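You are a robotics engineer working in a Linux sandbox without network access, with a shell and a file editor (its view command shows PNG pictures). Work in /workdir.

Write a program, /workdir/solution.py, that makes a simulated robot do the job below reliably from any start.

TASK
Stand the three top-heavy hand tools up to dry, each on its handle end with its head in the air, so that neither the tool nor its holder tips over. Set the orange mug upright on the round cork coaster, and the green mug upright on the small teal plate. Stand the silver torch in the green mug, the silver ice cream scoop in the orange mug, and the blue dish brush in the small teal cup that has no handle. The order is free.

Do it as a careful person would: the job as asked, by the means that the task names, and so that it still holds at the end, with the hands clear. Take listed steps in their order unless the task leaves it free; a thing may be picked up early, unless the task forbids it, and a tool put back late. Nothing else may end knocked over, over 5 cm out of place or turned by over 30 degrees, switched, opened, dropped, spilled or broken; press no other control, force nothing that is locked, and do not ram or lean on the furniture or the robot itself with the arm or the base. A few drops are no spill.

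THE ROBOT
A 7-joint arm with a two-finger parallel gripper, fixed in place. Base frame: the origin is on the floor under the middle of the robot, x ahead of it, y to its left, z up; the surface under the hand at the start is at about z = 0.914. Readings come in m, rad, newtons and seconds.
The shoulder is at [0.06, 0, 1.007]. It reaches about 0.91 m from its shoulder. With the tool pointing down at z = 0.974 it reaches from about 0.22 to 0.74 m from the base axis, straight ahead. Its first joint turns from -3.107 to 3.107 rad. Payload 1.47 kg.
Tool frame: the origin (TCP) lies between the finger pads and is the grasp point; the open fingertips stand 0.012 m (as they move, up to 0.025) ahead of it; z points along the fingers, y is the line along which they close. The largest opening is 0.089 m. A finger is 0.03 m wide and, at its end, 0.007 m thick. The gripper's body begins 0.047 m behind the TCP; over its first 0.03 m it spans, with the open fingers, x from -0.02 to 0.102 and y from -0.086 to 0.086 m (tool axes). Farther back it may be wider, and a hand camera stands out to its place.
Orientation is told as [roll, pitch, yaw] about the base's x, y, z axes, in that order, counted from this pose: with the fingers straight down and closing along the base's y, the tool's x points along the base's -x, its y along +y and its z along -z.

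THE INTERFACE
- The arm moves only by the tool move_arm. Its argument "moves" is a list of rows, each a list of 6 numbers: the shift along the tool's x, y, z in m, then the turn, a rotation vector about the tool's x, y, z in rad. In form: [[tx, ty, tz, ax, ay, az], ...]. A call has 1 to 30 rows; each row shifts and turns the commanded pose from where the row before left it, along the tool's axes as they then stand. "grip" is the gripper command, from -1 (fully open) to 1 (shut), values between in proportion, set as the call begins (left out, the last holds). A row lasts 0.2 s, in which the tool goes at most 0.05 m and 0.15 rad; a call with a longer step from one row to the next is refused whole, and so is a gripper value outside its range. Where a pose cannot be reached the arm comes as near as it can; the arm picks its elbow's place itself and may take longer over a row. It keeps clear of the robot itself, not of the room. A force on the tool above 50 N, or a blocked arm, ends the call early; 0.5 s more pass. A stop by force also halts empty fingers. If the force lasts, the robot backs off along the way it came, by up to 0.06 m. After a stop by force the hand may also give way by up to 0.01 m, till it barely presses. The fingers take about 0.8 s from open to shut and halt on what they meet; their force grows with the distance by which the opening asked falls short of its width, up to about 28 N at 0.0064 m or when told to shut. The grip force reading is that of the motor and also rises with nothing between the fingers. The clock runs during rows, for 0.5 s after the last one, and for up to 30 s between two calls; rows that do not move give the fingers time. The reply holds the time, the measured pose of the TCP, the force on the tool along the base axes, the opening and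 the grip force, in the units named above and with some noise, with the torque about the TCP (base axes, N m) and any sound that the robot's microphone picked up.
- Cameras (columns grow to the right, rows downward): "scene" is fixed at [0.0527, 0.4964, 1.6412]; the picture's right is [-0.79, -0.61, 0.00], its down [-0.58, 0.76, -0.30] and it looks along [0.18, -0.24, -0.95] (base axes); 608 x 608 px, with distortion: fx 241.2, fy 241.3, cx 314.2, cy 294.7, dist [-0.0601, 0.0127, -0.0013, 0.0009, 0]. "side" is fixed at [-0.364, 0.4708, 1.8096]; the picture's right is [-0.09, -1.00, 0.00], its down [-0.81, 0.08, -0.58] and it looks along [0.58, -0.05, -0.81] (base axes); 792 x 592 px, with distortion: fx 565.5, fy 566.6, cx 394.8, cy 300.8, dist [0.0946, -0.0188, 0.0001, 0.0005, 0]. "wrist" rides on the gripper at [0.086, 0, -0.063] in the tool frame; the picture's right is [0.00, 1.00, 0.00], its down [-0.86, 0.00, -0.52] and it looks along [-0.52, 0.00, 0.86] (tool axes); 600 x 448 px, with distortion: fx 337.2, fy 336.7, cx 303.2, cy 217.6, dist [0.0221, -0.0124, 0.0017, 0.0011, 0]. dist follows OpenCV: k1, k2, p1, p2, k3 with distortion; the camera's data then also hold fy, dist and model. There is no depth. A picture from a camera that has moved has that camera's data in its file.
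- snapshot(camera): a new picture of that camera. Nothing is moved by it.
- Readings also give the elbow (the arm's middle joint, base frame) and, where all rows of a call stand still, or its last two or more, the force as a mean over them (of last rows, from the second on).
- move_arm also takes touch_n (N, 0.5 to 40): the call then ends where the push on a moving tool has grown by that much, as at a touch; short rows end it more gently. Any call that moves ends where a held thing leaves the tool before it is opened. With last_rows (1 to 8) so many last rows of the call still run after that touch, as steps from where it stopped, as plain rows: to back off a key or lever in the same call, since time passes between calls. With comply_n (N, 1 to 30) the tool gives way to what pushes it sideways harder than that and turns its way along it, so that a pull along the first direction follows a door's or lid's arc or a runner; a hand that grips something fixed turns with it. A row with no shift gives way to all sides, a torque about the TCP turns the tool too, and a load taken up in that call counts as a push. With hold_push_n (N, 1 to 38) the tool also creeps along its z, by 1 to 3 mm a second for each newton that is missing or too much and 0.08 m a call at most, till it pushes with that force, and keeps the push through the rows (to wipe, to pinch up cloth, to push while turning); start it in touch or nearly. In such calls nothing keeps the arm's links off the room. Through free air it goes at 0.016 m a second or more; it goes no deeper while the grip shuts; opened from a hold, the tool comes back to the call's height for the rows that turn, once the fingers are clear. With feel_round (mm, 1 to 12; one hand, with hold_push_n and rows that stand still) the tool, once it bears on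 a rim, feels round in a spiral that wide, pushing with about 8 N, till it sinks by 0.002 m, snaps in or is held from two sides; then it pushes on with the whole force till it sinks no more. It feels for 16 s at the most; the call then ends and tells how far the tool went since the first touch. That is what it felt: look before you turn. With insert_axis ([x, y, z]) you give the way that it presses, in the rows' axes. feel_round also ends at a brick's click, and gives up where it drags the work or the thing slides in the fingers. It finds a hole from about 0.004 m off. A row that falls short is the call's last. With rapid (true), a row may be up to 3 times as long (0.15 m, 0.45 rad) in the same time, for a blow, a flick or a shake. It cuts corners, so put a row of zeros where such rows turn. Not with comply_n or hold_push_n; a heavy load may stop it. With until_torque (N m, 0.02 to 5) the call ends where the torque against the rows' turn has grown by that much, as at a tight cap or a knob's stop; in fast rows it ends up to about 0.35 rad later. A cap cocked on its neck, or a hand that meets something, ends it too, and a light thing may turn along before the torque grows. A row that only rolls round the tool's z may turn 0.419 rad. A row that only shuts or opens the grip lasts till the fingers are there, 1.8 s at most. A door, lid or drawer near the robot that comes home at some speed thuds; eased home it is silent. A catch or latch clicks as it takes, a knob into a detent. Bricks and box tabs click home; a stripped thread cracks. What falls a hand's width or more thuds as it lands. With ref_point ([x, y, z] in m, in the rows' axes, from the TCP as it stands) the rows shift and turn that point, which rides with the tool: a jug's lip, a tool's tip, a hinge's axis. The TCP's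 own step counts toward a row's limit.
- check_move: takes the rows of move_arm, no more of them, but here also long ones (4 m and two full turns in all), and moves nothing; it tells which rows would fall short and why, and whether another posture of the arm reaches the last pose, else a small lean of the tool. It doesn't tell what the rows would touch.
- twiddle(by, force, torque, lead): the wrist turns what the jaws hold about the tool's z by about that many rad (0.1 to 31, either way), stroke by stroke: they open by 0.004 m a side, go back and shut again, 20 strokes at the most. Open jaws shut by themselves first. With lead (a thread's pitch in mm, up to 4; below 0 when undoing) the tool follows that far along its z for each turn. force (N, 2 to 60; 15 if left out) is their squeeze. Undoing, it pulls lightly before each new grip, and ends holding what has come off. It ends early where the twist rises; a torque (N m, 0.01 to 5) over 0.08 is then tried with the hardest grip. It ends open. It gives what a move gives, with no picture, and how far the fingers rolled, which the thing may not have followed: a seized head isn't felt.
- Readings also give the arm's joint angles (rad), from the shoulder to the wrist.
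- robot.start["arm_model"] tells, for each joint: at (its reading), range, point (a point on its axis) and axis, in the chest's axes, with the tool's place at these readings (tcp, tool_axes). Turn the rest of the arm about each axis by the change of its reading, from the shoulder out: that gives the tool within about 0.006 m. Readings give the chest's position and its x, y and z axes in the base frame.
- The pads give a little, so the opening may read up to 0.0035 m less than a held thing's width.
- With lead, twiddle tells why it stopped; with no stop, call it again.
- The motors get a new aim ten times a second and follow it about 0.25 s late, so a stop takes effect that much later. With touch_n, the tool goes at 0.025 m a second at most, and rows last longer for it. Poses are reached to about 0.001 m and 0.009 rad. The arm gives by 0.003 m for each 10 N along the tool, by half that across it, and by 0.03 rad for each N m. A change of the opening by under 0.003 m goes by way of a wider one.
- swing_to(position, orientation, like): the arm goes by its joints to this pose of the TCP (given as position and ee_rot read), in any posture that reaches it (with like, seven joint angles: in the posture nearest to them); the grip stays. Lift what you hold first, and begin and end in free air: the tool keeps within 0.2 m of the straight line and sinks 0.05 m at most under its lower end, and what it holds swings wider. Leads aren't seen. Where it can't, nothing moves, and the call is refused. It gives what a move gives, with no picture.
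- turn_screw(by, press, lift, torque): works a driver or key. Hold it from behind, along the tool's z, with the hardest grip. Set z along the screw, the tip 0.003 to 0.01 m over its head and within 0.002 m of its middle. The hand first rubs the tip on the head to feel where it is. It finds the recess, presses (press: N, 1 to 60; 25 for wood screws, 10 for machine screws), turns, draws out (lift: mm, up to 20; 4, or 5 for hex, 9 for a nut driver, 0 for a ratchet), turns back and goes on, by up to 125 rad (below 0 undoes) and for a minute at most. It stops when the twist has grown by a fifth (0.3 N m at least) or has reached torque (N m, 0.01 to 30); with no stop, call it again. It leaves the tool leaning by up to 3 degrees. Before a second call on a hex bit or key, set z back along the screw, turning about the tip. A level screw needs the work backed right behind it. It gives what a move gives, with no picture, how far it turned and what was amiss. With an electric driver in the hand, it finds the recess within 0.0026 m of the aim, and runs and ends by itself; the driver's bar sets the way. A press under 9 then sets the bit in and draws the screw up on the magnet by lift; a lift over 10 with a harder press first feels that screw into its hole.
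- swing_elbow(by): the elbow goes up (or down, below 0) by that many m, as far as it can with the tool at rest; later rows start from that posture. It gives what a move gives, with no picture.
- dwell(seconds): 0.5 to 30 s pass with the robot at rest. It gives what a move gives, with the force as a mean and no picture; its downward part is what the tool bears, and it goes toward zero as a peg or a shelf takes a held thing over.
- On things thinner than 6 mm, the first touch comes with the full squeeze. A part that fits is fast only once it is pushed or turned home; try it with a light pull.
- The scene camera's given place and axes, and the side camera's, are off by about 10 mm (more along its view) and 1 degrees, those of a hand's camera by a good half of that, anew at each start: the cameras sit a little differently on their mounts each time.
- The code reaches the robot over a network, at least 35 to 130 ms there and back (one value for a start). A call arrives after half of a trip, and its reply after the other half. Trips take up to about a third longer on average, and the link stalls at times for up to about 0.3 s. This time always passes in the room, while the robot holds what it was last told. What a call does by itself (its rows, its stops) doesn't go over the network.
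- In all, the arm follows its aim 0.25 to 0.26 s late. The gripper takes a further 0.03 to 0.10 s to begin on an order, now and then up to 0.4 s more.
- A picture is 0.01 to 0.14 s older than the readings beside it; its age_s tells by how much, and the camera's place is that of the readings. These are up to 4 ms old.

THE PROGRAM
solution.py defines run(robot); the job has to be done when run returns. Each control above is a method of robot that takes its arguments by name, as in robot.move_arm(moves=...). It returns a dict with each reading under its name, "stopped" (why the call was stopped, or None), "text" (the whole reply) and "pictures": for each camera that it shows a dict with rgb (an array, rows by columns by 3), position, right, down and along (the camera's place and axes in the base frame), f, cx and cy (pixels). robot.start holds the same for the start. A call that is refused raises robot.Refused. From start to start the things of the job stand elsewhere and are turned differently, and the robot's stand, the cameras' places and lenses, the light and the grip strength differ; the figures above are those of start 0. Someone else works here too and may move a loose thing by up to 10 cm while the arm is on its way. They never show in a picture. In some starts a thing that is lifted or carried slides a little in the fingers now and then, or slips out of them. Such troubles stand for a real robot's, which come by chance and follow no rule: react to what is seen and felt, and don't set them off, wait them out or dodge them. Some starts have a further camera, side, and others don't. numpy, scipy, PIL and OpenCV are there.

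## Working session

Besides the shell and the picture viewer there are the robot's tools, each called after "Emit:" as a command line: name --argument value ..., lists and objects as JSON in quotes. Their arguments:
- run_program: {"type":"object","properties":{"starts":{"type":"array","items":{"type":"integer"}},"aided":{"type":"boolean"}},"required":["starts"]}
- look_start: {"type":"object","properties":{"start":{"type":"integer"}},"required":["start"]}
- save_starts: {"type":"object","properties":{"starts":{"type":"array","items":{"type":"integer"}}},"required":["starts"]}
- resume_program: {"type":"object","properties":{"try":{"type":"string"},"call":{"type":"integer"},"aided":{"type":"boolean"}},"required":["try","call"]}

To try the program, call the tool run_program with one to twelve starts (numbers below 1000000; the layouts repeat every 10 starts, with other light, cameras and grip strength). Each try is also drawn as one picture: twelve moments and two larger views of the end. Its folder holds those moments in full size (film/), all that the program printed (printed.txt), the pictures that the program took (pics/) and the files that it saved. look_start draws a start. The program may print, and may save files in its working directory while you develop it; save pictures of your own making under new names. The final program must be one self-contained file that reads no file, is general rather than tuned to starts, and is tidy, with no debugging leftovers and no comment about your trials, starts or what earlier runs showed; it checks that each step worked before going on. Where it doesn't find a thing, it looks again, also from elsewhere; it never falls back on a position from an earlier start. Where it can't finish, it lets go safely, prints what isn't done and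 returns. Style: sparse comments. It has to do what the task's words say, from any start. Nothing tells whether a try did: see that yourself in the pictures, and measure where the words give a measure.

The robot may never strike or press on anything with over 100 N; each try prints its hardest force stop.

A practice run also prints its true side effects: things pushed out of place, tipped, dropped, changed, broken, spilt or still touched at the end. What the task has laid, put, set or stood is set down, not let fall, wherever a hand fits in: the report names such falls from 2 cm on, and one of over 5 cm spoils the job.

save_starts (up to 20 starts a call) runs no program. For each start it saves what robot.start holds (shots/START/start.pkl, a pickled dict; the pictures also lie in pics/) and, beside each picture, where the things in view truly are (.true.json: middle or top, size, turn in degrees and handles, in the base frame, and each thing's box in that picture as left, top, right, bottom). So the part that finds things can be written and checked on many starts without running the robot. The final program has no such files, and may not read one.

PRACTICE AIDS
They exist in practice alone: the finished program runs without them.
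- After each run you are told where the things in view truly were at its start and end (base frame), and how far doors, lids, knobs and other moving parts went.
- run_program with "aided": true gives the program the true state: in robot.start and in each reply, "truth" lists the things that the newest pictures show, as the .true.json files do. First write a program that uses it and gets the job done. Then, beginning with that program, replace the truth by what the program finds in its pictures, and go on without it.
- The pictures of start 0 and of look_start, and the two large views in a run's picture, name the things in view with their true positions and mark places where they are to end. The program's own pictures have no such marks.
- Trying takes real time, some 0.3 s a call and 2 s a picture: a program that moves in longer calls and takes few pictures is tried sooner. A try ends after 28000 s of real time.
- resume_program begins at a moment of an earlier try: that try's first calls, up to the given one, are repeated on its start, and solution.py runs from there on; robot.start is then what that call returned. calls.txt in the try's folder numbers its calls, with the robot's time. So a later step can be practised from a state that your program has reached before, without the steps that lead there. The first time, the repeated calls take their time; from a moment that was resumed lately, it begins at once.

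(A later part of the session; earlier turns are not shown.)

Emit:
run_program --starts '[6,7,8,9,10,11,12,13]' --aided true

```text
start 6: the program ran to its end; ended at 281 s after 145 calls; force stops 0; side effects: none; picture: runs/007_start6/film.png
truly, at the start (base frame, m): mug middle [0.391, 0.371, 0.962], turned 100.0 degrees; cork coaster middle [0.347, 0.575, 0.917], turned -134.0 degrees; mug middle [0.608, 0.474, 0.962], turned 158.0 degrees; side plate middle [0.107, 0.699, 0.926], turned -45.0 degrees; torch middle [0.127, 0.367, 0.936], turned 124.0 degrees; mug top [0.625, 0.467, 0.92], turned 158.0 degrees; dish brush middle [0.472, 0.195, 0.928], turned -71.0 degrees; brush cup top [0.506, 0.545, 0.918], turned -46.0 degrees; ice cream scoop middle [0.112, 0.517, 0.927], turned -45.0 degrees; mug top [0.394, 0.353, 0.92], turned 100.0 degrees; brush cup middle [0.506, 0.545, 0.952], turned -46.0 degrees
truly, at the end (base frame, m): mug middle [0.353, 0.591, 0.968], turned 93.0 degrees; cork coaster middle [0.347, 0.575, 0.917], turned -134.0 degrees; mug middle [0.092, 0.692, 0.967], turned -157.0 degrees; side plate middle [0.107, 0.699, 0.926], turned -45.0 degrees; torch middle [0.109, 0.712, 1.007], turned 88.0 degrees; mug top [0.109, 0.699, 0.925], turned -157.0 degrees; dish brush middle [0.521, 0.561, 0.997], turned 51.0 degrees; brush cup top [0.506, 0.545, 0.918], turned -46.0 degrees; ice cream scoop middle [0.364, 0.595, 1.007], turned 63.0 degrees; mug top [0.354, 0.573, 0.927], turned 93.0 degrees; brush cup middle [0.506, 0.545, 0.952], turned -46.0 degrees; stacking cup middle [0.5, 0.749, 1.202], turned -97.0 degrees; stacking cup middle [0.501, 0.748, 1.14], turned -94.0 degrees; stacking cup middle [0.5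, 0.748, 1.079], turned -97.0 degrees; stacking cup middle [0.499, 0.749, 1.018], turned -101.0 degrees; cup rack middle [0.502, 0.764, 1.078], turned -95.0 degrees
truly, parts that move: hand soap pump slides from 0 (shut) to 13 (open) mm: -0 at the start, -0 to -0 on the way, -0 at the end; clean or dirty sign turns from 0 (shut) to 180 (open) degrees: 0 at the start, 0 to 0 on the way, 0 at the end; milk frother on button slides from 0 (shut) to 2 (open) mm: -0 at the start, -0 to -0 on the way, -0 at the end; frother whisk turns from 0 (shut) to 360 (open) degrees: -0 at the start, -0 to -0 on the way, -0 at the end; left tip-out tray turns from 0 (shut) to 40 (open) degrees: -0 at the start, -0 to -0 on the way, -0 at the end
Trying again: the fingers missed the orange mug

start 7: the program ran to its end; ended at 406 s after 220 calls; force stops 0; side effects: none; picture: runs/007_start7/film.png
truly, at the start (base frame, m): mug middle [0.34, 0.43, 0.962], turned -31.0 degrees; cork coaster middle [0.254, 0.552, 0.917], turned 19.0 degrees; mug middle [0.612, 0.42, 0.962], turned 173.0 degrees; side plate middle [0.068, 0.677, 0.926], turned 25.0 degrees; torch middle [0.111, 0.397, 0.936], turned 43.0 degrees; dish brush middle [0.35, 0.213, 0.928], turned 58.0 degrees; brush cup top [0.522, 0.244, 0.918], turned -41.0 degrees; ice cream scoop middle [-0.007, 0.488, 0.927], turned -46.0 degrees; mug top [0.324, 0.44, 0.92], turned -31.0 degrees
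truly, at the end (base frame, m): mug middle [0.268, 0.549, 0.968], turned -19.0 degrees; cork coaster middle [0.254, 0.552, 0.917], turned 19.0 degrees; mug middle [0.056, 0.664, 0.967], turned -138.0 degrees; side plate middle [0.068, 0.677, 0.926], turned 25.0 degrees; torch middle [0.069, 0.69, 1.007], turned 86.0 degrees; mug top [0.07, 0.677, 0.925], turned -138.0 degrees; dish brush middle [0.542, 0.256, 0.996], turned 31.0 degrees; brush cup top [0.523, 0.244, 0.918], turned -41.0 degrees; ice cream scoop middle [0.177, 0.529, 0.926], turned 149.0 degrees; mug top [0.25, 0.555, 0.927], turned -19.0 degrees; over-sink drying rack middle [1.098, -0.21, 0.918], turned -45.0 degrees; faucet lever middle [1.159, 0.116, 0.992], turned to -0.0 degrees (shut 0.0, open 45.0); dish soap pump middle [1.246, 0.002, 0.998], slid to -0.0 (shut 0.0, open 0.014)
truly, parts that move: milk frother on button slides from 0 (shut) to 2 (open) mm: -0 at the start, -0 to -0 on the way, -0 at the end; hand soap pump slides from 0 (shut) to 13 (open) mm: -0 at the start, -0 to -0 on the way, -0 at the end; faucet spout turns from -35 (shut) to 75 (open) degrees: 0 at the start, 0 to 0 on the way, 0 at the end; faucet lever turns from 0 (shut) to 45 (open) degrees: -0 at the start, -0 to -0 on the way, -0 at the end; dish soap pump slides from 0 (shut) to 14 (open) mm: -0 at the start, -0 to -0 on the way, -0 at the end
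Trying again: stopped in row 4: the held thing left the tool; the commanded pose is now the measured one
Trying again: stopped in row 18: the held thing left the tool; the commanded pose is now the measured one
Trying again: the ice cream scoop is not to be seen
Trying again: there is no room to take the ice cream scoop
Trying again: there is no room to take the ice cream scoop
Trying again: there is no room to take the ice cream scoop
Trying again: there is no room to take the ice cream scoop
Trying again: there is no room to take the ice cream scoop
Not done: the ice cream scoop is not at its place, the orange mug.

start 8: the program ran to its end; ended at 248 s after 133 calls; force stops 0; side effects: none; picture: runs/007_start8/film.png
truly, at the start (base frame, m): mug middle [0.466, 0.395, 0.962], turned -56.0 degrees; cork coaster middle [0.409, 0.547, 0.917], turned 167.0 degrees; mug middle [0.662, 0.497, 0.962], turned -56.0 degrees; side plate middle [-0.006, 0.655, 0.926], turned 130.0 degrees; torch middle [0.153, 0.376, 0.936], turned -21.0 degrees; mug top [0.652, 0.512, 0.92], turned -56.0 degrees; dish brush middle [0.482, 0.117, 0.928], turned -4.0 degrees; brush cup top [0.356, 0.34, 0.918], turned 98.0 degrees; ice cream scoop middle [0.14, 0.568, 0.927], turned 35.0 degrees; mug top [0.456, 0.411, 0.92], turned -56.0 degrees; brush cup middle [0.356, 0.34, 0.952], turned 98.0 degrees
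truly, at the end (base frame, m): mug middle [0.421, 0.536, 0.968], turned -44.0 degrees; cork coaster middle [0.409, 0.547, 0.917], turned 167.0 degrees; mug middle [0.009, 0.655, 0.967], turned 1.0 degrees; side plate middle [-0.006, 0.655, 0.926], turned 130.0 degrees; torch middle [-0.014, 0.668, 1.007], turned 93.0 degrees; mug top [-0.01, 0.655, 0.925], turned 1.0 degrees; dish brush middle [0.376, 0.351, 0.996], turned 25.0 degrees; brush cup top [0.356, 0.34, 0.918], turned 98.0 degrees; ice cream scoop middle [0.42, 0.57, 1.007], turned 57.0 degrees; mug top [0.407, 0.549, 0.927], turned -44.0 degrees; coffee pod middle [0.071, 0.856, 0.956], turned -57.0 degrees; coffee maker brew button middle [-0.031, 0.962, 1.221], slid to -0.0 (shut 0.0, open 0.002); coffee pod middle [0.031, 0.896, 0.956], turned -50.0 degrees; cup size dial middle [0.045, 0.98, 1.239], turned to 0.0 degrees (shut 0.0, open 120.0)
truly, parts that move: coffee maker brew button slides from 0 (shut) to 2 (open) mm: -0 at the start, -0 to -0 on the way, -0 at the end; milk frother on button slides from 0 (shut) to 2 (open) mm: -0 at the start, -0 to -0 on the way, -0 at the end; clean or dirty sign turns from 0 (shut) to 180 (open) degrees: 0 at the start, 0 to 0 on the way, 0 at the end; pod drawer slides from 0 (shut) to 220 (open) mm: 0 at the start, 0 to 0 on the way, 0 at the end; cup size dial turns from 0 (shut) to 120 (open) degrees: 0 at the start, 0 to 0 on the way, 0 at the end; left tip-out tray turns from 0 (shut) to 40 (open) degrees: -0 at the start, -0 to -0 on the way, -0 at the end

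start 9: the program ran to its end; ended at 276 s after 140 calls; force stops 0; side effects: none; picture: runs/007_start9/film.png
truly, at the start (base frame, m): mug middle [0.557, 0.101, 0.962], turned 74.0 degrees; cork coaster middle [0.684, 0.048, 0.917], turned 106.0 degrees; mug middle [0.85, -0.046, 0.962], turned -6.0 degrees; side plate middle [0.474, 0.548, 0.926], turned -82.0 degrees; torch middle [0.4, 0.236, 0.936], turned -90.0 degrees; mug top [0.831, -0.044, 0.92], turned -6.0 degrees; dish brush middle [0.411, -0.078, 0.928], turned -169.0 degrees; brush cup top [0.586, -0.264, 0.918], turned -134.0 degrees; ice cream scoop middle [0.445, 0.312, 0.927], turned -90.0 degrees; brush cup middle [0.586, -0.264, 0.952], turned -134.0 degrees
truly, at the end (base frame, m): mug middle [0.695, 0.059, 0.968], turned 64.0 degrees; cork coaster middle [0.684, 0.048, 0.917], turned 106.0 degrees; mug middle [0.483, 0.563, 0.967], turned 51.0 degrees; side plate middle [0.474, 0.548, 0.926], turned -82.0 degrees; torch middle [0.48, 0.559, 1.007], turned 43.0 degrees; mug top [0.472, 0.549, 0.925], turned 51.0 degrees; dish brush middle [0.606, -0.274, 0.996], turned -26.0 degrees; brush cup top [0.586, -0.264, 0.918], turned -134.0 degrees; ice cream scoop middle [0.711, 0.045, 1.007], turned 5.0 degrees; mug top [0.687, 0.043, 0.927], turned 64.0 degrees; stacking cup middle [0.883, 0.175, 1.202], turned -142.0 degrees; stacking cup middle [0.883, 0.175, 1.14], turned -139.0 degrees; stacking cup middle [0.883, 0.175, 1.079], turned -142.0 degrees; brush cup middle [0.586, -0.264, 0.952], turned -134.0 degrees; stacking cup middle [0.882, 0.176, 1.018], turned -146.0 degrees; cup rack middle [0.895, 0.185, 1.078], turned -140.0 degrees
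truly, parts that move: coffee maker brew button slides from 0 (shut) to 2 (open) mm: -0 at the start, -0 to -0 on the way, -0 at the end; cup size dial turns from 0 (shut) to 120 (open) degrees: 0 at the start, 0 to 0 on the way, 0 at the end; hand soap pump slides from 0 (shut) to 13 (open) mm: -0 at the start, -0 to -0 on the way, -0 at the end; clean or dirty sign turns from 0 (shut) to 180 (open) degrees: 0 at the start, 0 to 0 on the way, 0 at the end; pod drawer slides from 0 (shut) to 220 (open) mm: 0 at the start, 0 to 0 on the way, 0 at the end; coffee maker power button slides from 0 (shut) to 2 (open) mm: -0 at the start, -0 to -0 on the way, -0 at the end; coffee drawer slides from 0 (shut) to 475 (open) mm: 0 at the start, 0 to 0 on the way, 0 at the end; left tip-out tray turns from 0 (shut) to 40 (open) degrees: -0 at the start, -0 to -0 on the way, -0 at the end

start 10: the program ran to its end; ended at 346 s after 190 calls; force stops 0; side effects: none; picture: runs/007_start10/film.png
truly, at the start (base frame, m): mug middle [0.502, 0.313, 0.962], turned -113.0 degrees; cork coaster middle [0.286, 0.632, 0.917], turned -132.0 degrees; mug middle [0.563, 0.617, 0.962], turned 105.0 degrees; side plate middle [0.014, 0.713, 0.926], turned -44.0 degrees; torch middle [0.168, 0.451, 0.936], turned -45.0 degrees; mug top [0.568, 0.599, 0.92], turned 105.0 degrees; dish brush middle [0.363, 0.201, 0.928], turned -123.0 degrees; brush cup top [0.68, 0.29, 0.918], turned -20.0 degrees; ice cream scoop middle [0.083, 0.569, 0.927], turned -140.0 degrees
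truly, at the end (base frame, m): mug middle [0.295, 0.617, 0.968], turned -47.0 degrees; cork coaster middle [0.286, 0.632, 0.917], turned -132.0 degrees; mug middle [0.004, 0.724, 0.967], turned 135.0 degrees; side plate middle [0.014, 0.713, 0.926], turned -44.0 degrees; torch middle [0.012, 0.724, 1.006], turned 92.0 degrees; mug top [0.017, 0.711, 0.925], turned 135.0 degrees; dish brush middle [0.694, 0.308, 0.996], turned 56.0 degrees; brush cup top [0.68, 0.29, 0.918], turned -20.0 degrees; ice cream scoop middle [0.289, 0.654, 1.008], turned 71.0 degrees; mug top [0.282, 0.631, 0.927], turned -47.0 degrees; coffee pod middle [0.0, 0.927, 0.956], turned -57.0 degrees; coffee pod middle [0.041, 0.968, 0.956], turned -49.0 degrees
truly, parts that move: hand soap pump slides from 0 (shut) to 13 (open) mm: -0 at the start, -0 to -0 on the way, -0 at the end; frother whisk turns from 0 (shut) to 360 (open) degrees: -0 at the start, -0 to -0 on the way, -0 at the end; milk frother on button slides from 0 (shut) to 2 (open) mm: -0 at the start, -0 to -0 on the way, -0 at the end; clean or dirty sign turns from 0 (shut) to 180 (open) degrees: 0 at the start, 0 to 0 on the way, 0 at the end; pod drawer slides from 0 (shut) to 220 (open) mm: 0 at the start, 0 to 0 on the way, 0 at the end; left tip-out tray turns from 0 (shut) to 40 (open) degrees: -0 at the start, -0 to -0 on the way, -0 at the end; dishwasher start button slides from 0 (shut) to 2 (open) mm: -0 at the start, -0 to -0 on the way, -0 at the end; dishwasher power button slides from 0 (shut) to 2 (open) mm: -0 at the start, -0 to -0 on the way, -0 at the end
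Trying again: stopped in row 12: the held thing left the tool; the commanded pose is now the measured one
Trying again: stopped in row 4: the held thing left the tool; the commanded pose is now the measured one

start 11: the program ran to its end; ended at 341 s after 191 calls; force stops 0; side effects: none; picture: runs/007_start11/film.png
truly, at the start (base frame, m): mug middle [0.317, 0.397, 0.962], turned 154.0 degrees; cork coaster middle [0.296, 0.581, 0.917], turned 144.0 degrees; mug middle [0.581, 0.467, 0.962], turned 60.0 degrees; side plate middle [0.092, 0.714, 0.926], turned -45.0 degrees; torch middle [0.12, 0.445, 0.936], turned -45.0 degrees; mug top [0.572, 0.45, 0.92], turned 60.0 degrees; dish brush middle [0.47, 0.423, 0.928], turned 138.0 degrees; brush cup top [0.675, 0.295, 0.918], turned -154.0 degrees; ice cream scoop middle [0.098, 0.532, 0.927], turned -45.0 degrees
truly, at the end (base frame, m): mug middle [0.283, 0.583, 0.968], turned 165.0 degrees; cork coaster middle [0.296, 0.581, 0.917], turned 144.0 degrees; mug middle [0.088, 0.734, 0.967], turned 93.0 degrees; side plate middle [0.092, 0.714, 0.926], turned -45.0 degrees; torch middle [0.088, 0.728, 1.007], turned 94.0 degrees; mug top [0.089, 0.716, 0.925], turned 93.0 degrees; dish brush middle [0.695, 0.306, 0.996], turned 26.0 degrees; brush cup top [0.675, 0.295, 0.918], turned -154.0 degrees; ice cream scoop middle [0.317, 0.597, 1.008], turned 48.0 degrees; mug top [0.301, 0.578, 0.927], turned 165.0 degrees; stacking cup middle [0.465, 0.784, 1.202], turned -97.0 degrees; stacking cup middle [0.466, 0.784, 1.14], turned -94.0 degrees; stacking cup middle [0.465, 0.784, 1.079], turned -97.0 degrees; stacking cup middle [0.464, 0.784, 1.018], turned -101.0 degrees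; cup rack middle [0.467, 0.799, 1.078], turned -95.0 degrees; stacking cup middle [0.465, 0.784, 0.956], turned -95.0 degrees
truly, parts that move: hand soap pump slides from 0 (shut) to 13 (open) mm: -0 at the start, -0 to -0 on the way, -0 at the end; milk frother on button slides from 0 (shut) to 2 (open) mm: -0 at the start, -0 to -0 on the way, -0 at the end; pod drawer slides from 0 (shut) to 220 (open) mm: 0 at the start, 0 to 0 on the way, 0 at the end; frother whisk turns from 0 (shut) to 360 (open) degrees: -0 at the start, -0 to -0 on the way, -0 at the end; faucet spout turns from -35 (shut) to 75 (open) degrees: 0 at the start, 0 to 0 on the way, 0 at the end
Trying again: the arm fell short of its pose
Trying again: stopped in row 13: the held thing left the tool; the commanded pose is now the measured one
Trying again: stopped in row 7: the held thing left the tool; the commanded pose is now the measured one

start 12: the program ran to its end; ended at 536 s after 254 calls; force stops 0; side effects: none; picture: runs/007_start12/film.png
truly, at the start (base frame, m): mug middle [0.545, 0.073, 0.962], turned -52.0 degrees; cork coaster middle [0.525, 0.224, 0.917], turned -95.0 degrees; mug middle [0.716, 0.093, 0.962], turned 0.0 degrees; side plate middle [0.458, 0.566, 0.926], turned 149.0 degrees; torch middle [0.363, 0.2, 0.936], turned -90.0 degrees; mug top [0.697, 0.093, 0.92], turned 0.0 degrees; dish brush middle [0.387, -0.133, 0.928], turned 77.0 degrees; brush cup top [0.658, -0.264, 0.918], turned 63.0 degrees; ice cream scoop middle [0.451, 0.331, 0.927], turned -175.0 degrees; brush cup middle [0.658, -0.264, 0.952], turned 63.0 degrees
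truly, at the end (base frame, m): mug middle [0.539, 0.219, 0.968], turned -32.0 degrees; cork coaster middle [0.525, 0.224, 0.917], turned -94.0 degrees; mug middle [0.467, 0.582, 0.967], turned 54.0 degrees; side plate middle [0.458, 0.566, 0.926], turned 149.0 degrees; torch middle [0.363, 0.2, 0.936], turned -90.0 degrees; mug top [0.456, 0.567, 0.925], turned 54.0 degrees; dish brush middle [0.48, -0.129, 0.926], turned 15.0 degrees; ice cream scoop middle [0.451, 0.331, 0.927], turned -175.0 degrees; mug top [0.523, 0.228, 0.927], turned -32.0 degrees; brush cup middle [0.658, -0.267, 0.952], turned 63.0 degrees; hand soap pump middle [0.861, -0.337, 1.092], slid to -0.0 (shut 0.0, open 0.013); hand soap bottle middle [0.865, -0.335, 0.992], turned -65.0 degrees
truly, parts that move: hand soap pump slides from 0 (shut) to 13 (open) mm: -0 at the start, -0 to -0 on the way, -0 at the end; frother whisk turns from 0 (shut) to 360 (open) degrees: -0 at the start, -0 to -0 on the way, -0 at the end; clean or dirty sign turns from 0 (shut) to 180 (open) degrees: 0 at the start, 0 to 0 on the way, 0 at the end; coffee maker brew button slides from 0 (shut) to 2 (open) mm: -0 at the start, -0 to -0 on the way, -0 at the end; pod drawer slides from 0 (shut) to 220 (open) mm: 0 at the start, 0 to 0 on the way, 0 at the end; coffee maker power button slides from 0 (shut) to 2 (open) mm: -0 at the start, -0 to -0 on the way, -0 at the end; cup size dial turns from 0 (shut) to 120 (open) degrees: 0 at the start, 0 to 0 on the way, 0 at the end; coffee drawer slides from 0 (shut) to 475 (open) mm: 0 at the start, 0 to 0 on the way, 0 at the end
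Trying again: stopped in row 13: the held thing left the tool; the commanded pose is now the measured one
Trying again: stopped in row 10: the arm was blocked; the commanded pose is now the measured one
Trying again: stopped in row 28: the held thing left the tool; the commanded pose is now the measured one
Trying again: the dish brush is not where it seemed
Trying again: the dish brush is not where it seemed
Trying again: the dish brush is not where it seemed
Trying again: stopped in row 10: the held thing left the tool; the commanded pose is now the measured one
Trying again: the dish brush is not where it seemed
Trying again: the dish brush is not where it seemed
Trying again: the dish brush is not where it seemed
Not done: the dish brush is not at its place, the teal cup.
Not done: the ice cream scoop is not at its place, the orange mug.
Not done: the torch is not at its place, the green mug.

start 13: the program ran to its end; ended at 278 s after 152 calls; force stops 0; side effects: none; picture: runs/007_start13/film.png
truly, at the start (base frame, m): mug middle [0.339, 0.383, 0.962], turned -134.0 degrees; cork coaster middle [0.305, 0.533, 0.917], turned -39.0 degrees; mug middle [0.587, 0.587, 0.962], turned -171.0 degrees; side plate middle [0.148, 0.658, 0.926], turned -45.0 degrees; torch middle [0.235, 0.252, 0.936], turned -41.0 degrees; dish brush middle [0.515, 0.1, 0.928], turned 159.0 degrees; brush cup top [0.61, 0.216, 0.918], turned -24.0 degrees; ice cream scoop middle [0.154, 0.475, 0.927], turned -45.0 degrees; mug top [0.351, 0.397, 0.92], turned -134.0 degrees
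truly, at the end (base frame, m): mug middle [0.292, 0.516, 0.968], turned -155.0 degrees; cork coaster middle [0.305, 0.532, 0.917], turned -39.0 degrees; mug middle [0.138, 0.647, 0.967], turned -140.0 degrees; side plate middle [0.148, 0.658, 0.926], turned -45.0 degrees; torch middle [0.153, 0.671, 1.007], turned 79.0 degrees; mug top [0.152, 0.658, 0.925], turned -140.0 degrees; dish brush middle [0.624, 0.233, 0.996], turned 48.0 degrees; brush cup top [0.61, 0.215, 0.918], turned -24.0 degrees; ice cream scoop middle [0.331, 0.57, 1.007], turned -116.0 degrees; mug top [0.309, 0.524, 0.927], turned -155.0 degrees; stacking cup middle [0.465, 0.784, 1.202], turned -97.0 degrees; stacking cup middle [0.466, 0.784, 1.14], turned -94.0 degrees; stacking cup middle [0.465, 0.784, 1.079], turned -97.0 degrees
truly, parts that move: hand soap pump slides from 0 (shut) to 13 (open) mm: -0 at the start, -0 to -0 on the way, -0 at the end; faucet spout turns from -35 (shut) to 75 (open) degrees: 0 at the start, 0 to 0 on the way, 0 at the end; milk frother on button slides from 0 (shut) to 2 (open) mm: -0 at the start, -0 to -0 on the way, -0 at the end
```

```bash
cd /workdir; python ana.py 007 2>&1 | cut -c1-220
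```

```text
/workdir/ana.py:34: RuntimeWarning: invalid value encountered in arccos
  tl=np.degrees(np.arccos(T[2,2]))
== runs/007_start10
  8 transfer>approach MOVED green  [-0.013  0.079  0.   ] yaw -3.0 tilt 0 since 7
  10 pick held green  err(hand) [ 1.  7. -1.] tilt 2 0 w 0.0167
  11 pick held green  err(hand) [5. 6. 6.] tilt 5 1 w 0.0136
  17 deliver>seek held green  err(hand) [-5.  3.  6.] tilt 1 0 w 0.0128
  18 deliver held green  err(hand) [-5.  4.  6.] tilt 1 0 w 0.0128
  19 deliver>set_down held green  err(hand) [-5.  3.  6.] tilt 0 0 w 0.0128
  26 deliver held orange err(hand) [ 3. -3.  8.] tilt 7 0 w 0.0102
  27 deliver>set_down held orange err(hand) [ 3. -4.  7.] tilt 7 1 w 0.0102
  63 pick held torch err(hand) [ 2. -3. -2.] tilt 36 3 w 0.0438
  64 pick held torch err(hand) [ 2. -2. -3.] tilt 36 3 w 0.0438
   TROUBLE stopped in row 12: the held thing left the tool; the commanded pose is now the measured one transfer>deliver>seek>travel
   TROUBLE stopped in row 4: the held thing left the tool; the commanded pose is now the measured one transfer>pick
   touch ['True 0.0085', 'True 0.0056', 'True 0.0003', 'True -0.0038', 'True -0.0033', 'True -0.0019'] min elbow 1.165
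   end {'teal ': 0, 'green': (0, 4), 'orang': (0, 4), 'dish ': 57, 'ice c': 54, 'torch': 65}
== runs/007_start11
  10 transfer>approach MOVED green  [ 0.042 -0.046  0.   ] yaw 0.0 tilt 0 since 9
  11 transfer>approach MOVED green  [ 0.007 -0.007  0.   ] yaw 1.0 tilt 0 since 10
  13 pick held green  err(hand) [2. 6. 1.] tilt 0 0 w 0.0124
  15 et_down held green  err(hand) [2. 6. 1.] tilt 0 0 w 0.0119
  40 pick held dish b err(hand) [-3.  0.  4.] tilt 174 0 w 0.0279
  41 pick held dish b err(hand) [-2.  0.  4.] tilt 174 0 w 0.0279
   out of reach, approached as far as the arm can: row 8 (row 8: the arm would meet the robot's body; short by 0.009 m and 0.017 rad)
   each, approached as far as the arm can: row 17 (row 17: joint 1 at its end (1 is at the shoulder); short by 0.016 m and 0.017 rad)
   TROUBLE the arm fell short of its pose transfer>deliver>seek>travel
   TROUBLE stopped in row 13: the held thing left the tool; the commanded pose is now the measured one transfer>deliver>seek>travel
   TROUBLE stopped in row 7: the held thing left the tool; the commanded pose is now the measured one transfer>deliver>seek>travel
   touch ['True 0.0001', 'True 0.0025', 'True 0.0005', 'True -0.0017', 'True -0.0006', 'True -0.0018'] min elbow 1.1269
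   end {'teal ': 0, 'green': (0, 3), 'orang': (0, 6), 'dish ': 57, 'torch': 60, 'ice c': 54}
== runs/007_start12
  20 pick held orange err(hand) [-3. -5.  5.] tilt 1 0 w 0.0127
  21 deliver>seek held orange err(hand) [-3. -5.  6.] tilt 1 0 w 0.0127
  22 deliver held orange err(hand) [-3. -4.  6.] tilt 1 0 w 0.0127
  23 deliver>set_down held orange err(hand) [-3. -5.  5.] tilt 1 0 w 0.0127
  64 pick held dish b err(hand) [ 1.  1. -0.] tilt 83 0 w 0.0288
  65 pick held dish b err(hand) [1. 1. 1.] tilt 83 0 w 0.0288
   TROUBLE stopped in row 13: the held thing left the tool; the commanded pose is now the measured one transfer>deliver>seek>travel
   TROUBLE stopped in row 10: the arm was blocked; the commanded pose is now the measured one transfer>deliver>travel
   TROUBLE stopped in row 28: the held thing left the tool; the commanded pose is now the measured one transfer>deliver>seek>travel
   TROUBLE the dish brush is not where it seemed transfer>approach
   TROUBLE the dish brush is not where it seemed transfer>approach
   TROUBLE the dish brush is not where it seemed transfer>approach
   TROUBLE stopped in row 10: the held thing left the tool; the commanded pose is now the measured one transfer>deliver>seek>travel
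   TROUBLE the dish brush is not where it seemed transfer>approach
   TROUBLE the dish brush is not where it seemed transfer>approach
   TROUBLE the dish brush is not where it seemed transfer>approach
   touch ['True 0.0032', 'True 0.0065', 'True -0.0002'] min elbow 1.1941
   end {'torch': 0, 'ice c': 0, 'teal ': 0, 'green': (0, 2), 'orang': (0, 5), 'dish ': 81}
== runs/007_start13
  8 transfer>approach MOVED green  [-0.061 -0.016  0.   ] yaw 1.0 tilt 0 since 7
  9 transfer>approach>find>seek MOVED green  [-0.027 -0.008  0.   ] yaw 1.0 tilt 0 since 8
  37 pick held ice cr err(hand) [-2.  0.  5.] tilt 7 2 w 0.0193
  38 deliver>seek held ice cr err(hand) [-0.  0.  9.] tilt 85 73 w 0.0193
  39 deliver held ice cr err(hand) [-1.  0.  9.] tilt 86 74 w 0.0193
  40 deliver>seek held ice cr err(hand) [-1.  1.  9.] tilt 85 74 w 0.0193
  41 deliver held ice cr err(hand) [-1. -0. 10.] tilt 85 74 w 0.0193
  42 deliver>seek held ice cr err(hand) [-1.  0. 10.] tilt 86 74 w 0.0193
  43 deliver held ice cr err(hand) [-0.  0.  9.] tilt 86 74 w 0.0193
  44 deliver>set_down held ice cr err(hand) [ 6.  1. 25.] tilt 103 69 w 0.0193
   touch ['True 0.0003', 'True 0.0002', 'True -0.0044', 'True 0.0917', 'True 0.092', 'True -0.01', 'True -0.001'] min elbow 1.1245
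   end {'teal ': 0, 'green': (0, 5), 'orang': (0, 9), 'dish ': 59, 'ice c': 103, 'torch': 60}
== runs/007_start6
  17 recover MOVED orange [-0.055  0.002  0.   ] yaw -1.0 tilt 0 since 16
  48 deliver>seek held ice cr err(hand) [-1. -0.  0.] tilt 79 74 w 0.0185
   TROUBLE the fingers missed the orange mug transfer>pick
   touch ['True 0.0002', 'True 0.0002', 'True -0.0031', 'True -0.0009', 'True 0.0003'] min elbow 1.2437
   end {'teal ': 0, 'green': (0, 2), 'orang': (0, 8), 'dish ': 58, 'torch': 60, 'ice c': 53}
== runs/007_start7
   TROUBLE stopped in row 4: the held thing left the tool; the commanded pose is now the measured one transfer>pick
   TROUBLE stopped in row 18: the held thing left the tool; the commanded pose is now the measured one transfer>deliver>seek>travel
   TROUBLE the ice cream scoop is not to be seen transfer>find
   TROUBLE there is no room to take the ice cream scoop transfer>approach
   TROUBLE there is no room to take the ice cream scoop transfer>approach
   TROUBLE there is no room to take the ice cream scoop transfer>approach
   TROUBLE there is no room to take the ice cream scoop transfer>approach
   TROUBLE there is no room to take the ice cream scoop transfer>approach
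   touch ['True 0.0016', 'True -0.0025', 'True 0.0018', 'True -0.0036'] min elbow 1.1245
   end {'teal ': 0, 'green': (0, 2), 'torch': 60, 'orang': (0, 5), 'dish ': 57, 'ice c': 177}
== runs/007_start8
   touch ['True 0.0005', 'True 0.0001', 'True -0.0021', 'True -0.0032', 'True -0.0019'] min elbow 1.1822
   end {'teal ': 0, 'green': (0, 4), 'orang': (0, 3), 'ice c': 53, 'dish ': 59, 'torch': 60}
== runs/007_start9
   touch ['True 0.0003', 'True 0.0025', 'True -0.0027', 'True 0.0001', 'True -0.003'] min elbow 1.2171
   end {'teal ': 0, 'green': (0, 3), 'orang': (0, 7), 'dish ': 57, 'torch': 60, 'ice c': 54}
```

```bash
cd /workdir; grep -n -B8 -A12 'TROUBLE' runs/007_start12/log.txt | cut -c1-250 | head -120
```

```text
98-   spot dish brush 0.98 1.00 [ 0.388 -0.128  0.921] 77
99-70 142.2 move_arm transfer>pick 4 {} [0.4006, -0.0813, 1.0004] w 0.0504 F [-0.4, -0.9, 0.0] el 1.2932 J [0.2, -0.4, -0.3, 2.3, -0.3, 1.2, -1.3]
100-71 145.2 move_arm transfer>pick 3 {'touch_n': 4} [0.3973, -0.0831, 0.9442] w 0.0504 F [0.4, -0.1, -0.2] el 1.298 J [0.1, -0.4, -0.3, 2.5, -0.3, 1.1, -1.3]
101-72 146.4 move_arm transfer>pick 1 {'grip': 1.0} [0.3969, -0.0834, 0.9444] w 0.0279 F [0.3, -0.4, 0.0] el 1.2978 J [0.1, -0.4, -0.3, 2.5, -0.3, 1.1, -1.3]
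102-73 pic 27 transfer>pick
103-74 147.9 move_arm transfer>pick 4 {} [0.3978, -0.0817, 0.987] w 0.0279 F [0.3, 0.0, -0.5] el 1.2946 J [0.1, -0.4, -0.3, 2.4, -0.3, 1.2, -1.3]
104-75 pic 28 transfer>pick
105-76 151.2 move_arm transfer>deliver>seek>travel 30 {} [0.4436, -0.089, 1.0268] w 0.0001 F [-0.3, -1.3, 0.1] el 1.2966 J [0.1, -0.4, -0.4, 2.2, 0.0, 1.2, -1.1] STOP stopped in row 13: the held thing left the tool; the commanded pose is now the meas
106:TROUBLE stopped in row 13: the held thing left the tool; the commanded pose is now the measured one transfer>deliver>seek>travel
107-77 152.6 move_arm recover 4 {} [0.4447, -0.0889, 1.0731] w 0.0001 F [-0.6, -0.4, -0.4] el 1.2966 J [0.1, -0.4, -0.4, 2.1, 0.0, 1.3, -1.1]
108-78 pic 29 recover
109-79 157.8 move_arm transfer>find>seek>travel 17 {} [0.3755, -0.1241, 1.2166] w 0.0001 F [-0.9, 0.5, -0.9] el 1.2743 J [-0.3, -0.6, -0.1, 2.0, -0.1, 1.4, 0.1]
110-80 pic 30 transfer>find>seek
111-   spot dish brush 1.00 1.00 [ 0.402 -0.141  0.921] 73
112-   spot torch 0.72 0.91 [0.363 0.195 0.934] -90
113-81 160.9 move_arm transfer>approach 1 {'grip': -0.12} [0.3755, -0.1239, 1.2165] w 0.0497 F [1.4, -0.7, 0.2] el 1.2743 J [-0.3, -0.6, -0.1, 2.0, -0.1, 1.4, 0.1]
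114-82 165.9 move_arm transfer>approach>travel 22 {} [0.4143, -0.095, 1.0539] w 0.0497 F [0.2, 0.0, 1.0] el 1.2971 J [0.1, -0.4, -0.3, 2.2, -0.2, 1.4, -1.3]
115-83 pic 31 transfer>approach
116-   spot dish brush 0.98 1.00 [ 0.401 -0.141  0.921] 73
117-84 167.5 move_arm transfer>pick 4 {} [0.4147, -0.0968, 1.0015] w 0.0497 F [-0.2, 0.5, -0.3] el 1.2986 J [0.1, -0.4, -0.3, 2.3, -0.3, 1.2, -1.3]
118-85 170.6 move_arm transfer>pick 3 {'touch_n': 4} [0.4131, -0.0956, 0.9456] w 0.0497 F [0.4, 0.0, -0.4] el 1.3021 J [0.1, -0.3, -0.3, 2.4, -0.3, 1.1, -1.3]
--
120-87 pic 32 transfer>pick
121-88 174.0 move_arm transfer>pick 4 {} [0.4132, -0.0956, 0.985] w 0.0281 F [1.1, -0.2, -1.0] el 1.2988 J [0.1, -0.4, -0.3, 2.3, -0.3, 1.2, -1.3]
122-89 pic 33 transfer>pick
123-90 180.8 move_arm transfer>deliver>seek>travel 30 {} [0.5285, -0.098, 1.1024] w 0.0281 F [0.8, 0.0, -0.2] el 1.2921 J [-0.0, -0.5, -0.2, 2.4, 0.3, 0.5, -0.5]
124-91 184.0 move_arm transfer>deliver>seek>travel 13 {} [0.5738, -0.0942, 1.149] w 0.0281 F [-0.6, 0.3, -1.0] el 1.2801 J [-0.9, -0.5, 0.7, 2.5, 0.0, -0.0, 0.3]
125-92 pic 34 transfer>deliver>seek
126-   spot teal cup 0.96 0.95 [ 0.658 -0.264  0.914] 0
127-93 187.6 move_arm transfer>deliver>travel 10 {} [0.7011, -0.2473, 1.1608] w 0.0281 F [-3.6, -3.4, 7.0] el 1.2876 J [-3.0, -0.2, 2.7, 1.9, 0.6, -0.1, -0.5] STOP stopped in row 10: the arm was blocked; the commanded pose is now the measured one
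128:TROUBLE stopped in row 10: the arm was blocked; the commanded pose is now the measured one transfer>deliver>travel
129-94 195.0 move_arm recover>travel 30 {} [0.4878, -0.1211, 1.0358] w 0.0281 F [-0.8, -1.3, -0.5] el 1.2993 J [-1.3, -0.3, 0.8, 2.1, 0.5, 1.3, -1.4]
130-95 198.4 move_arm recover>travel 14 {} [0.4141, -0.088, 0.9812] w 0.0281 F [0.3, 0.2, -0.8] el 1.2761 J [-1.2, -0.5, 0.9, 2.3, 0.2, 1.2, -1.8]
131-96 199.4 move_arm recover>set_down 2 {} [0.4154, -0.0955, 0.986] w 0.0281 F [-0.9, -0.3, 0.3] el 1.2767 J [-1.2, -0.5, 0.8, 2.3, 0.3, 1.2, -1.8]
132-97 202.0 move_arm recover>set_down 4 {'touch_n': 2.5} [0.4162, -0.0955, 0.9456] w 0.0281 F [-0.6, -0.7, 0.6] el 1.2814 J [-1.2, -0.5, 0.9, 2.4, 0.3, 1.1, -1.7] STOP stopped in row 3: the force on the tool changed by as much as was asked; the comm
133-NOTE touch True -0.0002
134-98 pic 35 recover>set_down
135-99 203.3 move_arm recover>set_down 1 {'grip': -0.12} [0.4162, -0.0955, 0.9455] w 0.0496 F [0.2, -0.5, 0.6] el 1.2814 J [-1.2, -0.5, 0.9, 2.4, 0.3, 1.1, -1.7]
136-100 204.9 move_arm recover>set_down 5 {} [0.4142, -0.0963, 1.0157] w 0.0496 F [0.0, 0.3, -0.3] el 1.2781 J [-1.1, -0.6, 0.8, 2.3, 0.2, 1.3, -1.8]
137-101 206.3 move_arm recover 4 {} [0.4166, -0.0974, 1.0742] w 0.0496 F [0.3, 0.4, 0.3] el 1.2772 J [-1.2, -0.6, 0.8, 2.1, 0.2, 1.4, -1.8]
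138-102 pic 36 recover
139-103 212.5 move_arm transfer>find>seek>travel 21 {} [0.3822, -0.1322, 1.2151] w 0.0496 F [-0.3, -0.4, -1.4] el 1.2343 J [-1.5, -0.9, 0.5, 2.0, 0.6, 1.6, -0.6]
140-104 pic 37 transfer>find>seek
--
146-   spot dish brush 0.97 1.00 [ 0.403 -0.141  0.921] 73
147-108 220.3 move_arm transfer>pick 4 {} [0.4153, -0.0975, 0.9974] w 0.0496 F [-0.2, -0.2, -1.1] el 1.2779 J [-1.1, -0.5, 0.8, 2.3, 0.3, 1.2, -1.8]
148-109 223.2 move_arm transfer>pick 3 {'touch_n': 4} [0.4186, -0.0966, 0.946] w 0.0496 F [0.3, 0.3, 0.1] el 1.2836 J [-1.2, -0.5, 0.9, 2.4, 0.3, 1.1, -1.7]
149-110 224.4 move_arm transfer>pick 1 {'grip': 1.0} [0.4186, -0.0967, 0.9463] w 0.0279 F [0.4, -0.5, 0.9] el 1.2836 J [-1.2, -0.5, 0.9, 2.4, 0.3, 1.1, -1.7]
150-111 pic 39 transfer>pick
151-112 225.9 move_arm transfer>pick 4 {} [0.4168, -0.0948, 0.9849] w 0.0279 F [-0.2, -0.2, 0.0] el 1.2773 J [-1.2, -0.5, 0.8, 2.3, 0.3, 1.2, -1.8]
152-113 pic 40 transfer>pick
153-114 232.1 move_arm transfer>deliver>seek>travel 30 {} [0.5118, -0.0987, 1.0875] w 0.0002 F [0.5, 1.0, 0.2] el 1.2714 J [-1.2, -0.6, 0.7, 2.3, 1.0, 1.0, -1.2] STOP stopped in row 28: the held thing left the tool; the commanded pose is now the meas
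154:TROUBLE stopped in row 28: the held thing left the tool; the commanded pose is now the measured one transfer>deliver>seek>travel
155-115 233.3 move_arm recover 3 {} [0.5125, -0.0979, 1.1177] w 0.0002 F [1.0, 0.3, 0.3] el 1.2731 J [-1.2, -0.6, 0.7, 2.2, 0.9, 1.1, -1.1]
156-116 pic 41 recover
157-117 236.9 move_arm transfer>find>seek>travel 9 {} [0.3841, -0.1352, 1.2164] w 0.0002 F [-0.1, -0.8, -0.1] el 1.2472 J [-1.4, -0.8, 0.5, 2.0, 0.6, 1.6, -0.5]
158-118 pic 42 transfer>find>seek
159-   spot dish brush 0.62 1.00 [ 0.436 -0.153  0.921] 13
160-   spot torch 0.77 0.90 [0.363 0.195 0.934] -89
161-119 239.4 move_arm transfer>approach 1 {'grip': -0.12} [0.3843, -0.1352, 1.2162] w 0.0498 F [0.4, 0.5, 1.2] el 1.2472 J [-1.4, -0.8, 0.5, 2.0, 0.6, 1.6, -0.5]
162-120 242.0 move_arm transfer>approach>travel 10 {} [0.4822, -0.1437, 1.0565] w 0.0498 F [-0.8, -0.3, -0.4] el 1.2993 J [-1.6, -0.0, 1.3, 1.8, -0.1, 1.5, -0.5]
163-121 pic 43 transfer>approach
164-   spot dish brush 0.53 1.00 [ 0.408 -0.159  0.921] -168
165-122 243.6 move_arm transfer>approach 1 {'grip': -0.12} [0.4823, -0.1433, 1.0567] w 0.0498 F [0.2, -0.4, -1.3] el 1.3034 J [-1.6, -0.0, 1.3, 1.8, -0.1, 1.5, -0.5]
166-123 250.2 move_arm transfer>approach>travel 30 {} [0.3897, -0.1655, 1.0623] w 0.0498 F [0.0, -0.1, 0.1] el 1.2451 J [-1.8, -0.7, 0.9, 2.1, 0.7, 1.6, 1.1]
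--
172-128 264.0 move_arm transfer>approach>travel 11 {} [0.4809, -0.1405, 1.0546] w 0.0498 F [0.7, -0.5, 0.2] el 1.3006 J [-1.5, -0.0, 1.2, 1.8, -0.0, 1.5, -0.5]
173-129 pic 45 transfer>approach
174-   spot dish brush 0.53 1.00 [ 0.402 -0.161  0.921] -168
175-130 265.5 move_arm transfer>approach 1 {'grip': -0.12} [0.4809, -0.1405, 1.0546] w 0.0498 F [-0.4, -0.3, 1.1] el 1.3006 J [-1.5, -0.0, 1.2, 1.8, -0.0, 1.5, -0.5]
176-131 272.1 move_arm transfer>approach>travel 30 {} [0.3858, -0.1677, 1.0635] w 0.0498 F [-0.1, 0.1, 0.2] el 1.2456 J [-1.8, -0.7, 0.9, 2.1, 0.7, 1.6, 1.1]
177-132 274.9 move_arm transfer>approach>travel 11 {} [0.3562, -0.1716, 1.0546] w 0.0498 F [1.0, -0.3, 0.0] el 1.1958 J [-1.9, -1.0, 0.8, 2.3, 0.8, 1.7, 1.6]
178-133 pic 46 transfer>approach
179-   spot dish brush 0.61 1.00 [ 0.436 -0.152  0.921] 14
180:TROUBLE the dish brush is not where it seemed transfer>approach
181-134 276.7 move_arm recover 3 {} [0.3567, -0.1729, 1.0853] w 0.0498 F [-0.5, 0.5, 0.6] el 1.2074 J [-1.9, -1.0, 0.8, 2.2, 0.8, 1.7, 1.7]
182-135 pic 47 recover
183-136 284.4 move_arm transfer>find>seek>travel 30 {} [0.4049, -0.1407, 1.2097] w 0.0498 F [0.2, -0.4, -0.6] el 1.2574 J [-1.2, -0.7, 0.5, 2.0, 0.4, 1.4, -0.3]
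184-137 285.4 move_arm transfer>find>seek>travel 2 {} [0.4067, -0.1398, 1.2143] w 0.0498 F [0.2, -0.3, 0.0] el 1.2587 J [-1.2, -0.7, 0.4, 2.0, 0.4, 1.4, -0.4]
185-138 pic 48 transfer>find>seek
186-   spot dish brush 0.64 1.00 [ 0.435 -0.15   0.921] 16
187-   spot torch 0.91 0.69 [0.363 0.195 0.934] -90
188-139 287.5 move_arm transfer>approach 1 {'grip': -0.12} [0.4067, -0.1398, 1.2142] w 0.0498 F [-0.3, 0.1, -0.5] el 1.2587 J [-1.2, -0.7, 0.4, 2.0, 0.4, 1.4, -0.4]
189-140 290.1 move_arm transfer>approach>travel 10 {} [0.4799, -0.1377, 1.0558] w 0.0498 F [0.3, 0.4, 0.3] el 1.3017 J [-1.1, -0.0, 0.8, 1.8, -0.1, 1.5, -0.6]
190-141 pic 49 transfer>approach
191-   spot dish brush 0.52 1.00 [ 0.39  -0.164  0.921] -168
192-142 291.5 move_arm transfer>approach 1 {'grip': -0.12} [0.4798, -0.1377, 1.0559] w 0.0498 F [-0.6, 0.3, 0.9] el 1.3017 J [-1.1, -0.0, 0.8, 1.8, -0.1, 1.5, -0.6]
--
199-148 312.1 move_arm transfer>approach>travel 11 {} [0.4831, -0.1404, 1.0557] w 0.0498 F [-1.5, -0.7, 0.0] el 1.2991 J [-1.0, -0.0, 0.8, 1.8, -0.1, 1.5, -0.5]
200-149 pic 51 transfer>approach
201-   spot dish brush 0.53 1.00 [ 0.403 -0.161  0.921] -168
202-150 313.7 move_arm transfer>approach 1 {'grip': -0.12} [0.483, -0.1404, 1.0557] w 0.0498 F [0.4, -1.0, -0.4] el 1.2991 J [-1.0, -0.0, 0.8, 1.8, -0.1, 1.5, -0.5]
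203-151 320.3 move_arm transfer>approach>travel 30 {} [0.3855, -0.168, 1.0615] w 0.0498 F [0.0, -0.8, -0.3] el 1.2778 J [-1.4, -0.5, 0.7, 2.1, 0.5, 1.5, 1.3]
204-152 323.1 move_arm transfer>approach>travel 11 {} [0.3563, -0.1697, 1.0528] w 0.0498 F [-0.6, 0.1, -0.2] el 1.2398 J [-1.6, -0.8, 0.7, 2.3, 0.6, 1.5, 1.8]
205-153 pic 52 transfer>approach
206-   spot dish brush 0.62 1.00 [ 0.436 -0.152  0.921] 14
207:TROUBLE the dish brush is not where it seemed transfer>approach
208-154 324.9 move_arm recover 3 {} [0.3584, -0.1681, 1.0822] w 0.0498 F [0.3, -0.3, -0.4] el 1.2456 J [-1.6, -0.8, 0.6, 2.2, 0.6, 1.5, 1.9]
209-155 pic 53 recover
210-156 332.5 move_arm transfer>find>seek>travel 30 {} [0.4041, -0.143, 1.2094] w 0.0498 F [0.0, 0.1, 1.0] el 1.2739 J [-0.9, -0.6, 0.3, 2.0, 0.2, 1.4, -0.2]
211-157 333.5 move_arm transfer>find>seek>travel 2 {} [0.4051, -0.1414, 1.2148] w 0.0498 F [-0.5, -0.4, 0.2] el 1.2734 J [-0.9, -0.6, 0.3, 2.0, 0.3, 1.3, -0.2]
212-158 pic 54 transfer>find>seek
213-   spot dish brush 0.64 1.00 [ 0.435 -0.15   0.921] 16
214-   spot torch 0.82 0.69 [0.363 0.195 0.934] -90
215-159 335.9 move_arm transfer>approach 1 {'grip': -0.12} [0.4051, -0.1414, 1.2147] w 0.0498 F [-0.2, 0.3, -1.2] el 1.2734 J [-0.9, -0.6, 0.3, 2.0, 0.3, 1.4, -0.2]
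216-160 338.5 move_arm transfer>approach>travel 10 {} [0.4814, -0.1366, 1.0558] w 0.0498 F [-0.4, -0.1, -0.2] el 1.3024 J [-0.7, -0.0, 0.4, 1.8, -0.1, 1.5, -0.6]
217-161 pic 55 transfer>approach
218-   spot dish brush 0.49 1.00 [ 0.433 -0.15   0.921] 17
219-162 341.9 move_arm transfer>approach>find>seek>travel 10 {} [0.4043, -0.1396, 1.2142] w 0.0498 F [-0.3, -0.3, -0.6] el 1.2741 J [-0.9, -0.6, 0.3, 2.0, 0.3, 1.4, -0.2]
--
232-170 354.6 move_arm transfer>approach>travel 10 {} [0.4793, -0.1441, 1.0554] w 0.0498 F [0.8, -0.5, 0.9] el 1.3028 J [-0.8, -0.0, 0.5, 1.8, -0.1, 1.5, -0.5]
233-171 pic 59 transfer>approach
234-   spot dish brush 0.54 1.00 [ 0.407 -0.16   0.921] -168
235-172 356.2 move_arm transfer>approach 1 {'grip': -0.12} [0.4792, -0.1441, 1.0556] w 0.0498 F [-0.8, 0.5, -0.8] el 1.3028 J [-0.8, -0.0, 0.5, 1.8, -0.1, 1.5, -0.5]
236-173 362.8 move_arm transfer>approach>travel 30 {} [0.3902, -0.1676, 1.0643] w 0.0498 F [-0.2, -1.4, 0.9] el 1.2949 J [-1.1, -0.4, 0.4, 2.1, 0.3, 1.4, 1.4]
237-174 365.6 move_arm transfer>approach>travel 11 {} [0.362, -0.1706, 1.0561] w 0.0498 F [0.4, 0.8, -0.3] el 1.2714 J [-1.2, -0.6, 0.5, 2.3, 0.4, 1.4, 2.0]
238-175 pic 60 transfer>approach
239-   spot dish brush 0.62 1.00 [ 0.437 -0.152  0.921] 14
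240:TROUBLE the dish brush is not where it seemed transfer>approach
241-176 367.6 move_arm recover 3 {} [0.3625, -0.1706, 1.0855] w 0.0498 F [0.3, 0.2, -0.6] el 1.2747 J [-1.2, -0.6, 0.5, 2.2, 0.4, 1.4, 2.1]
```

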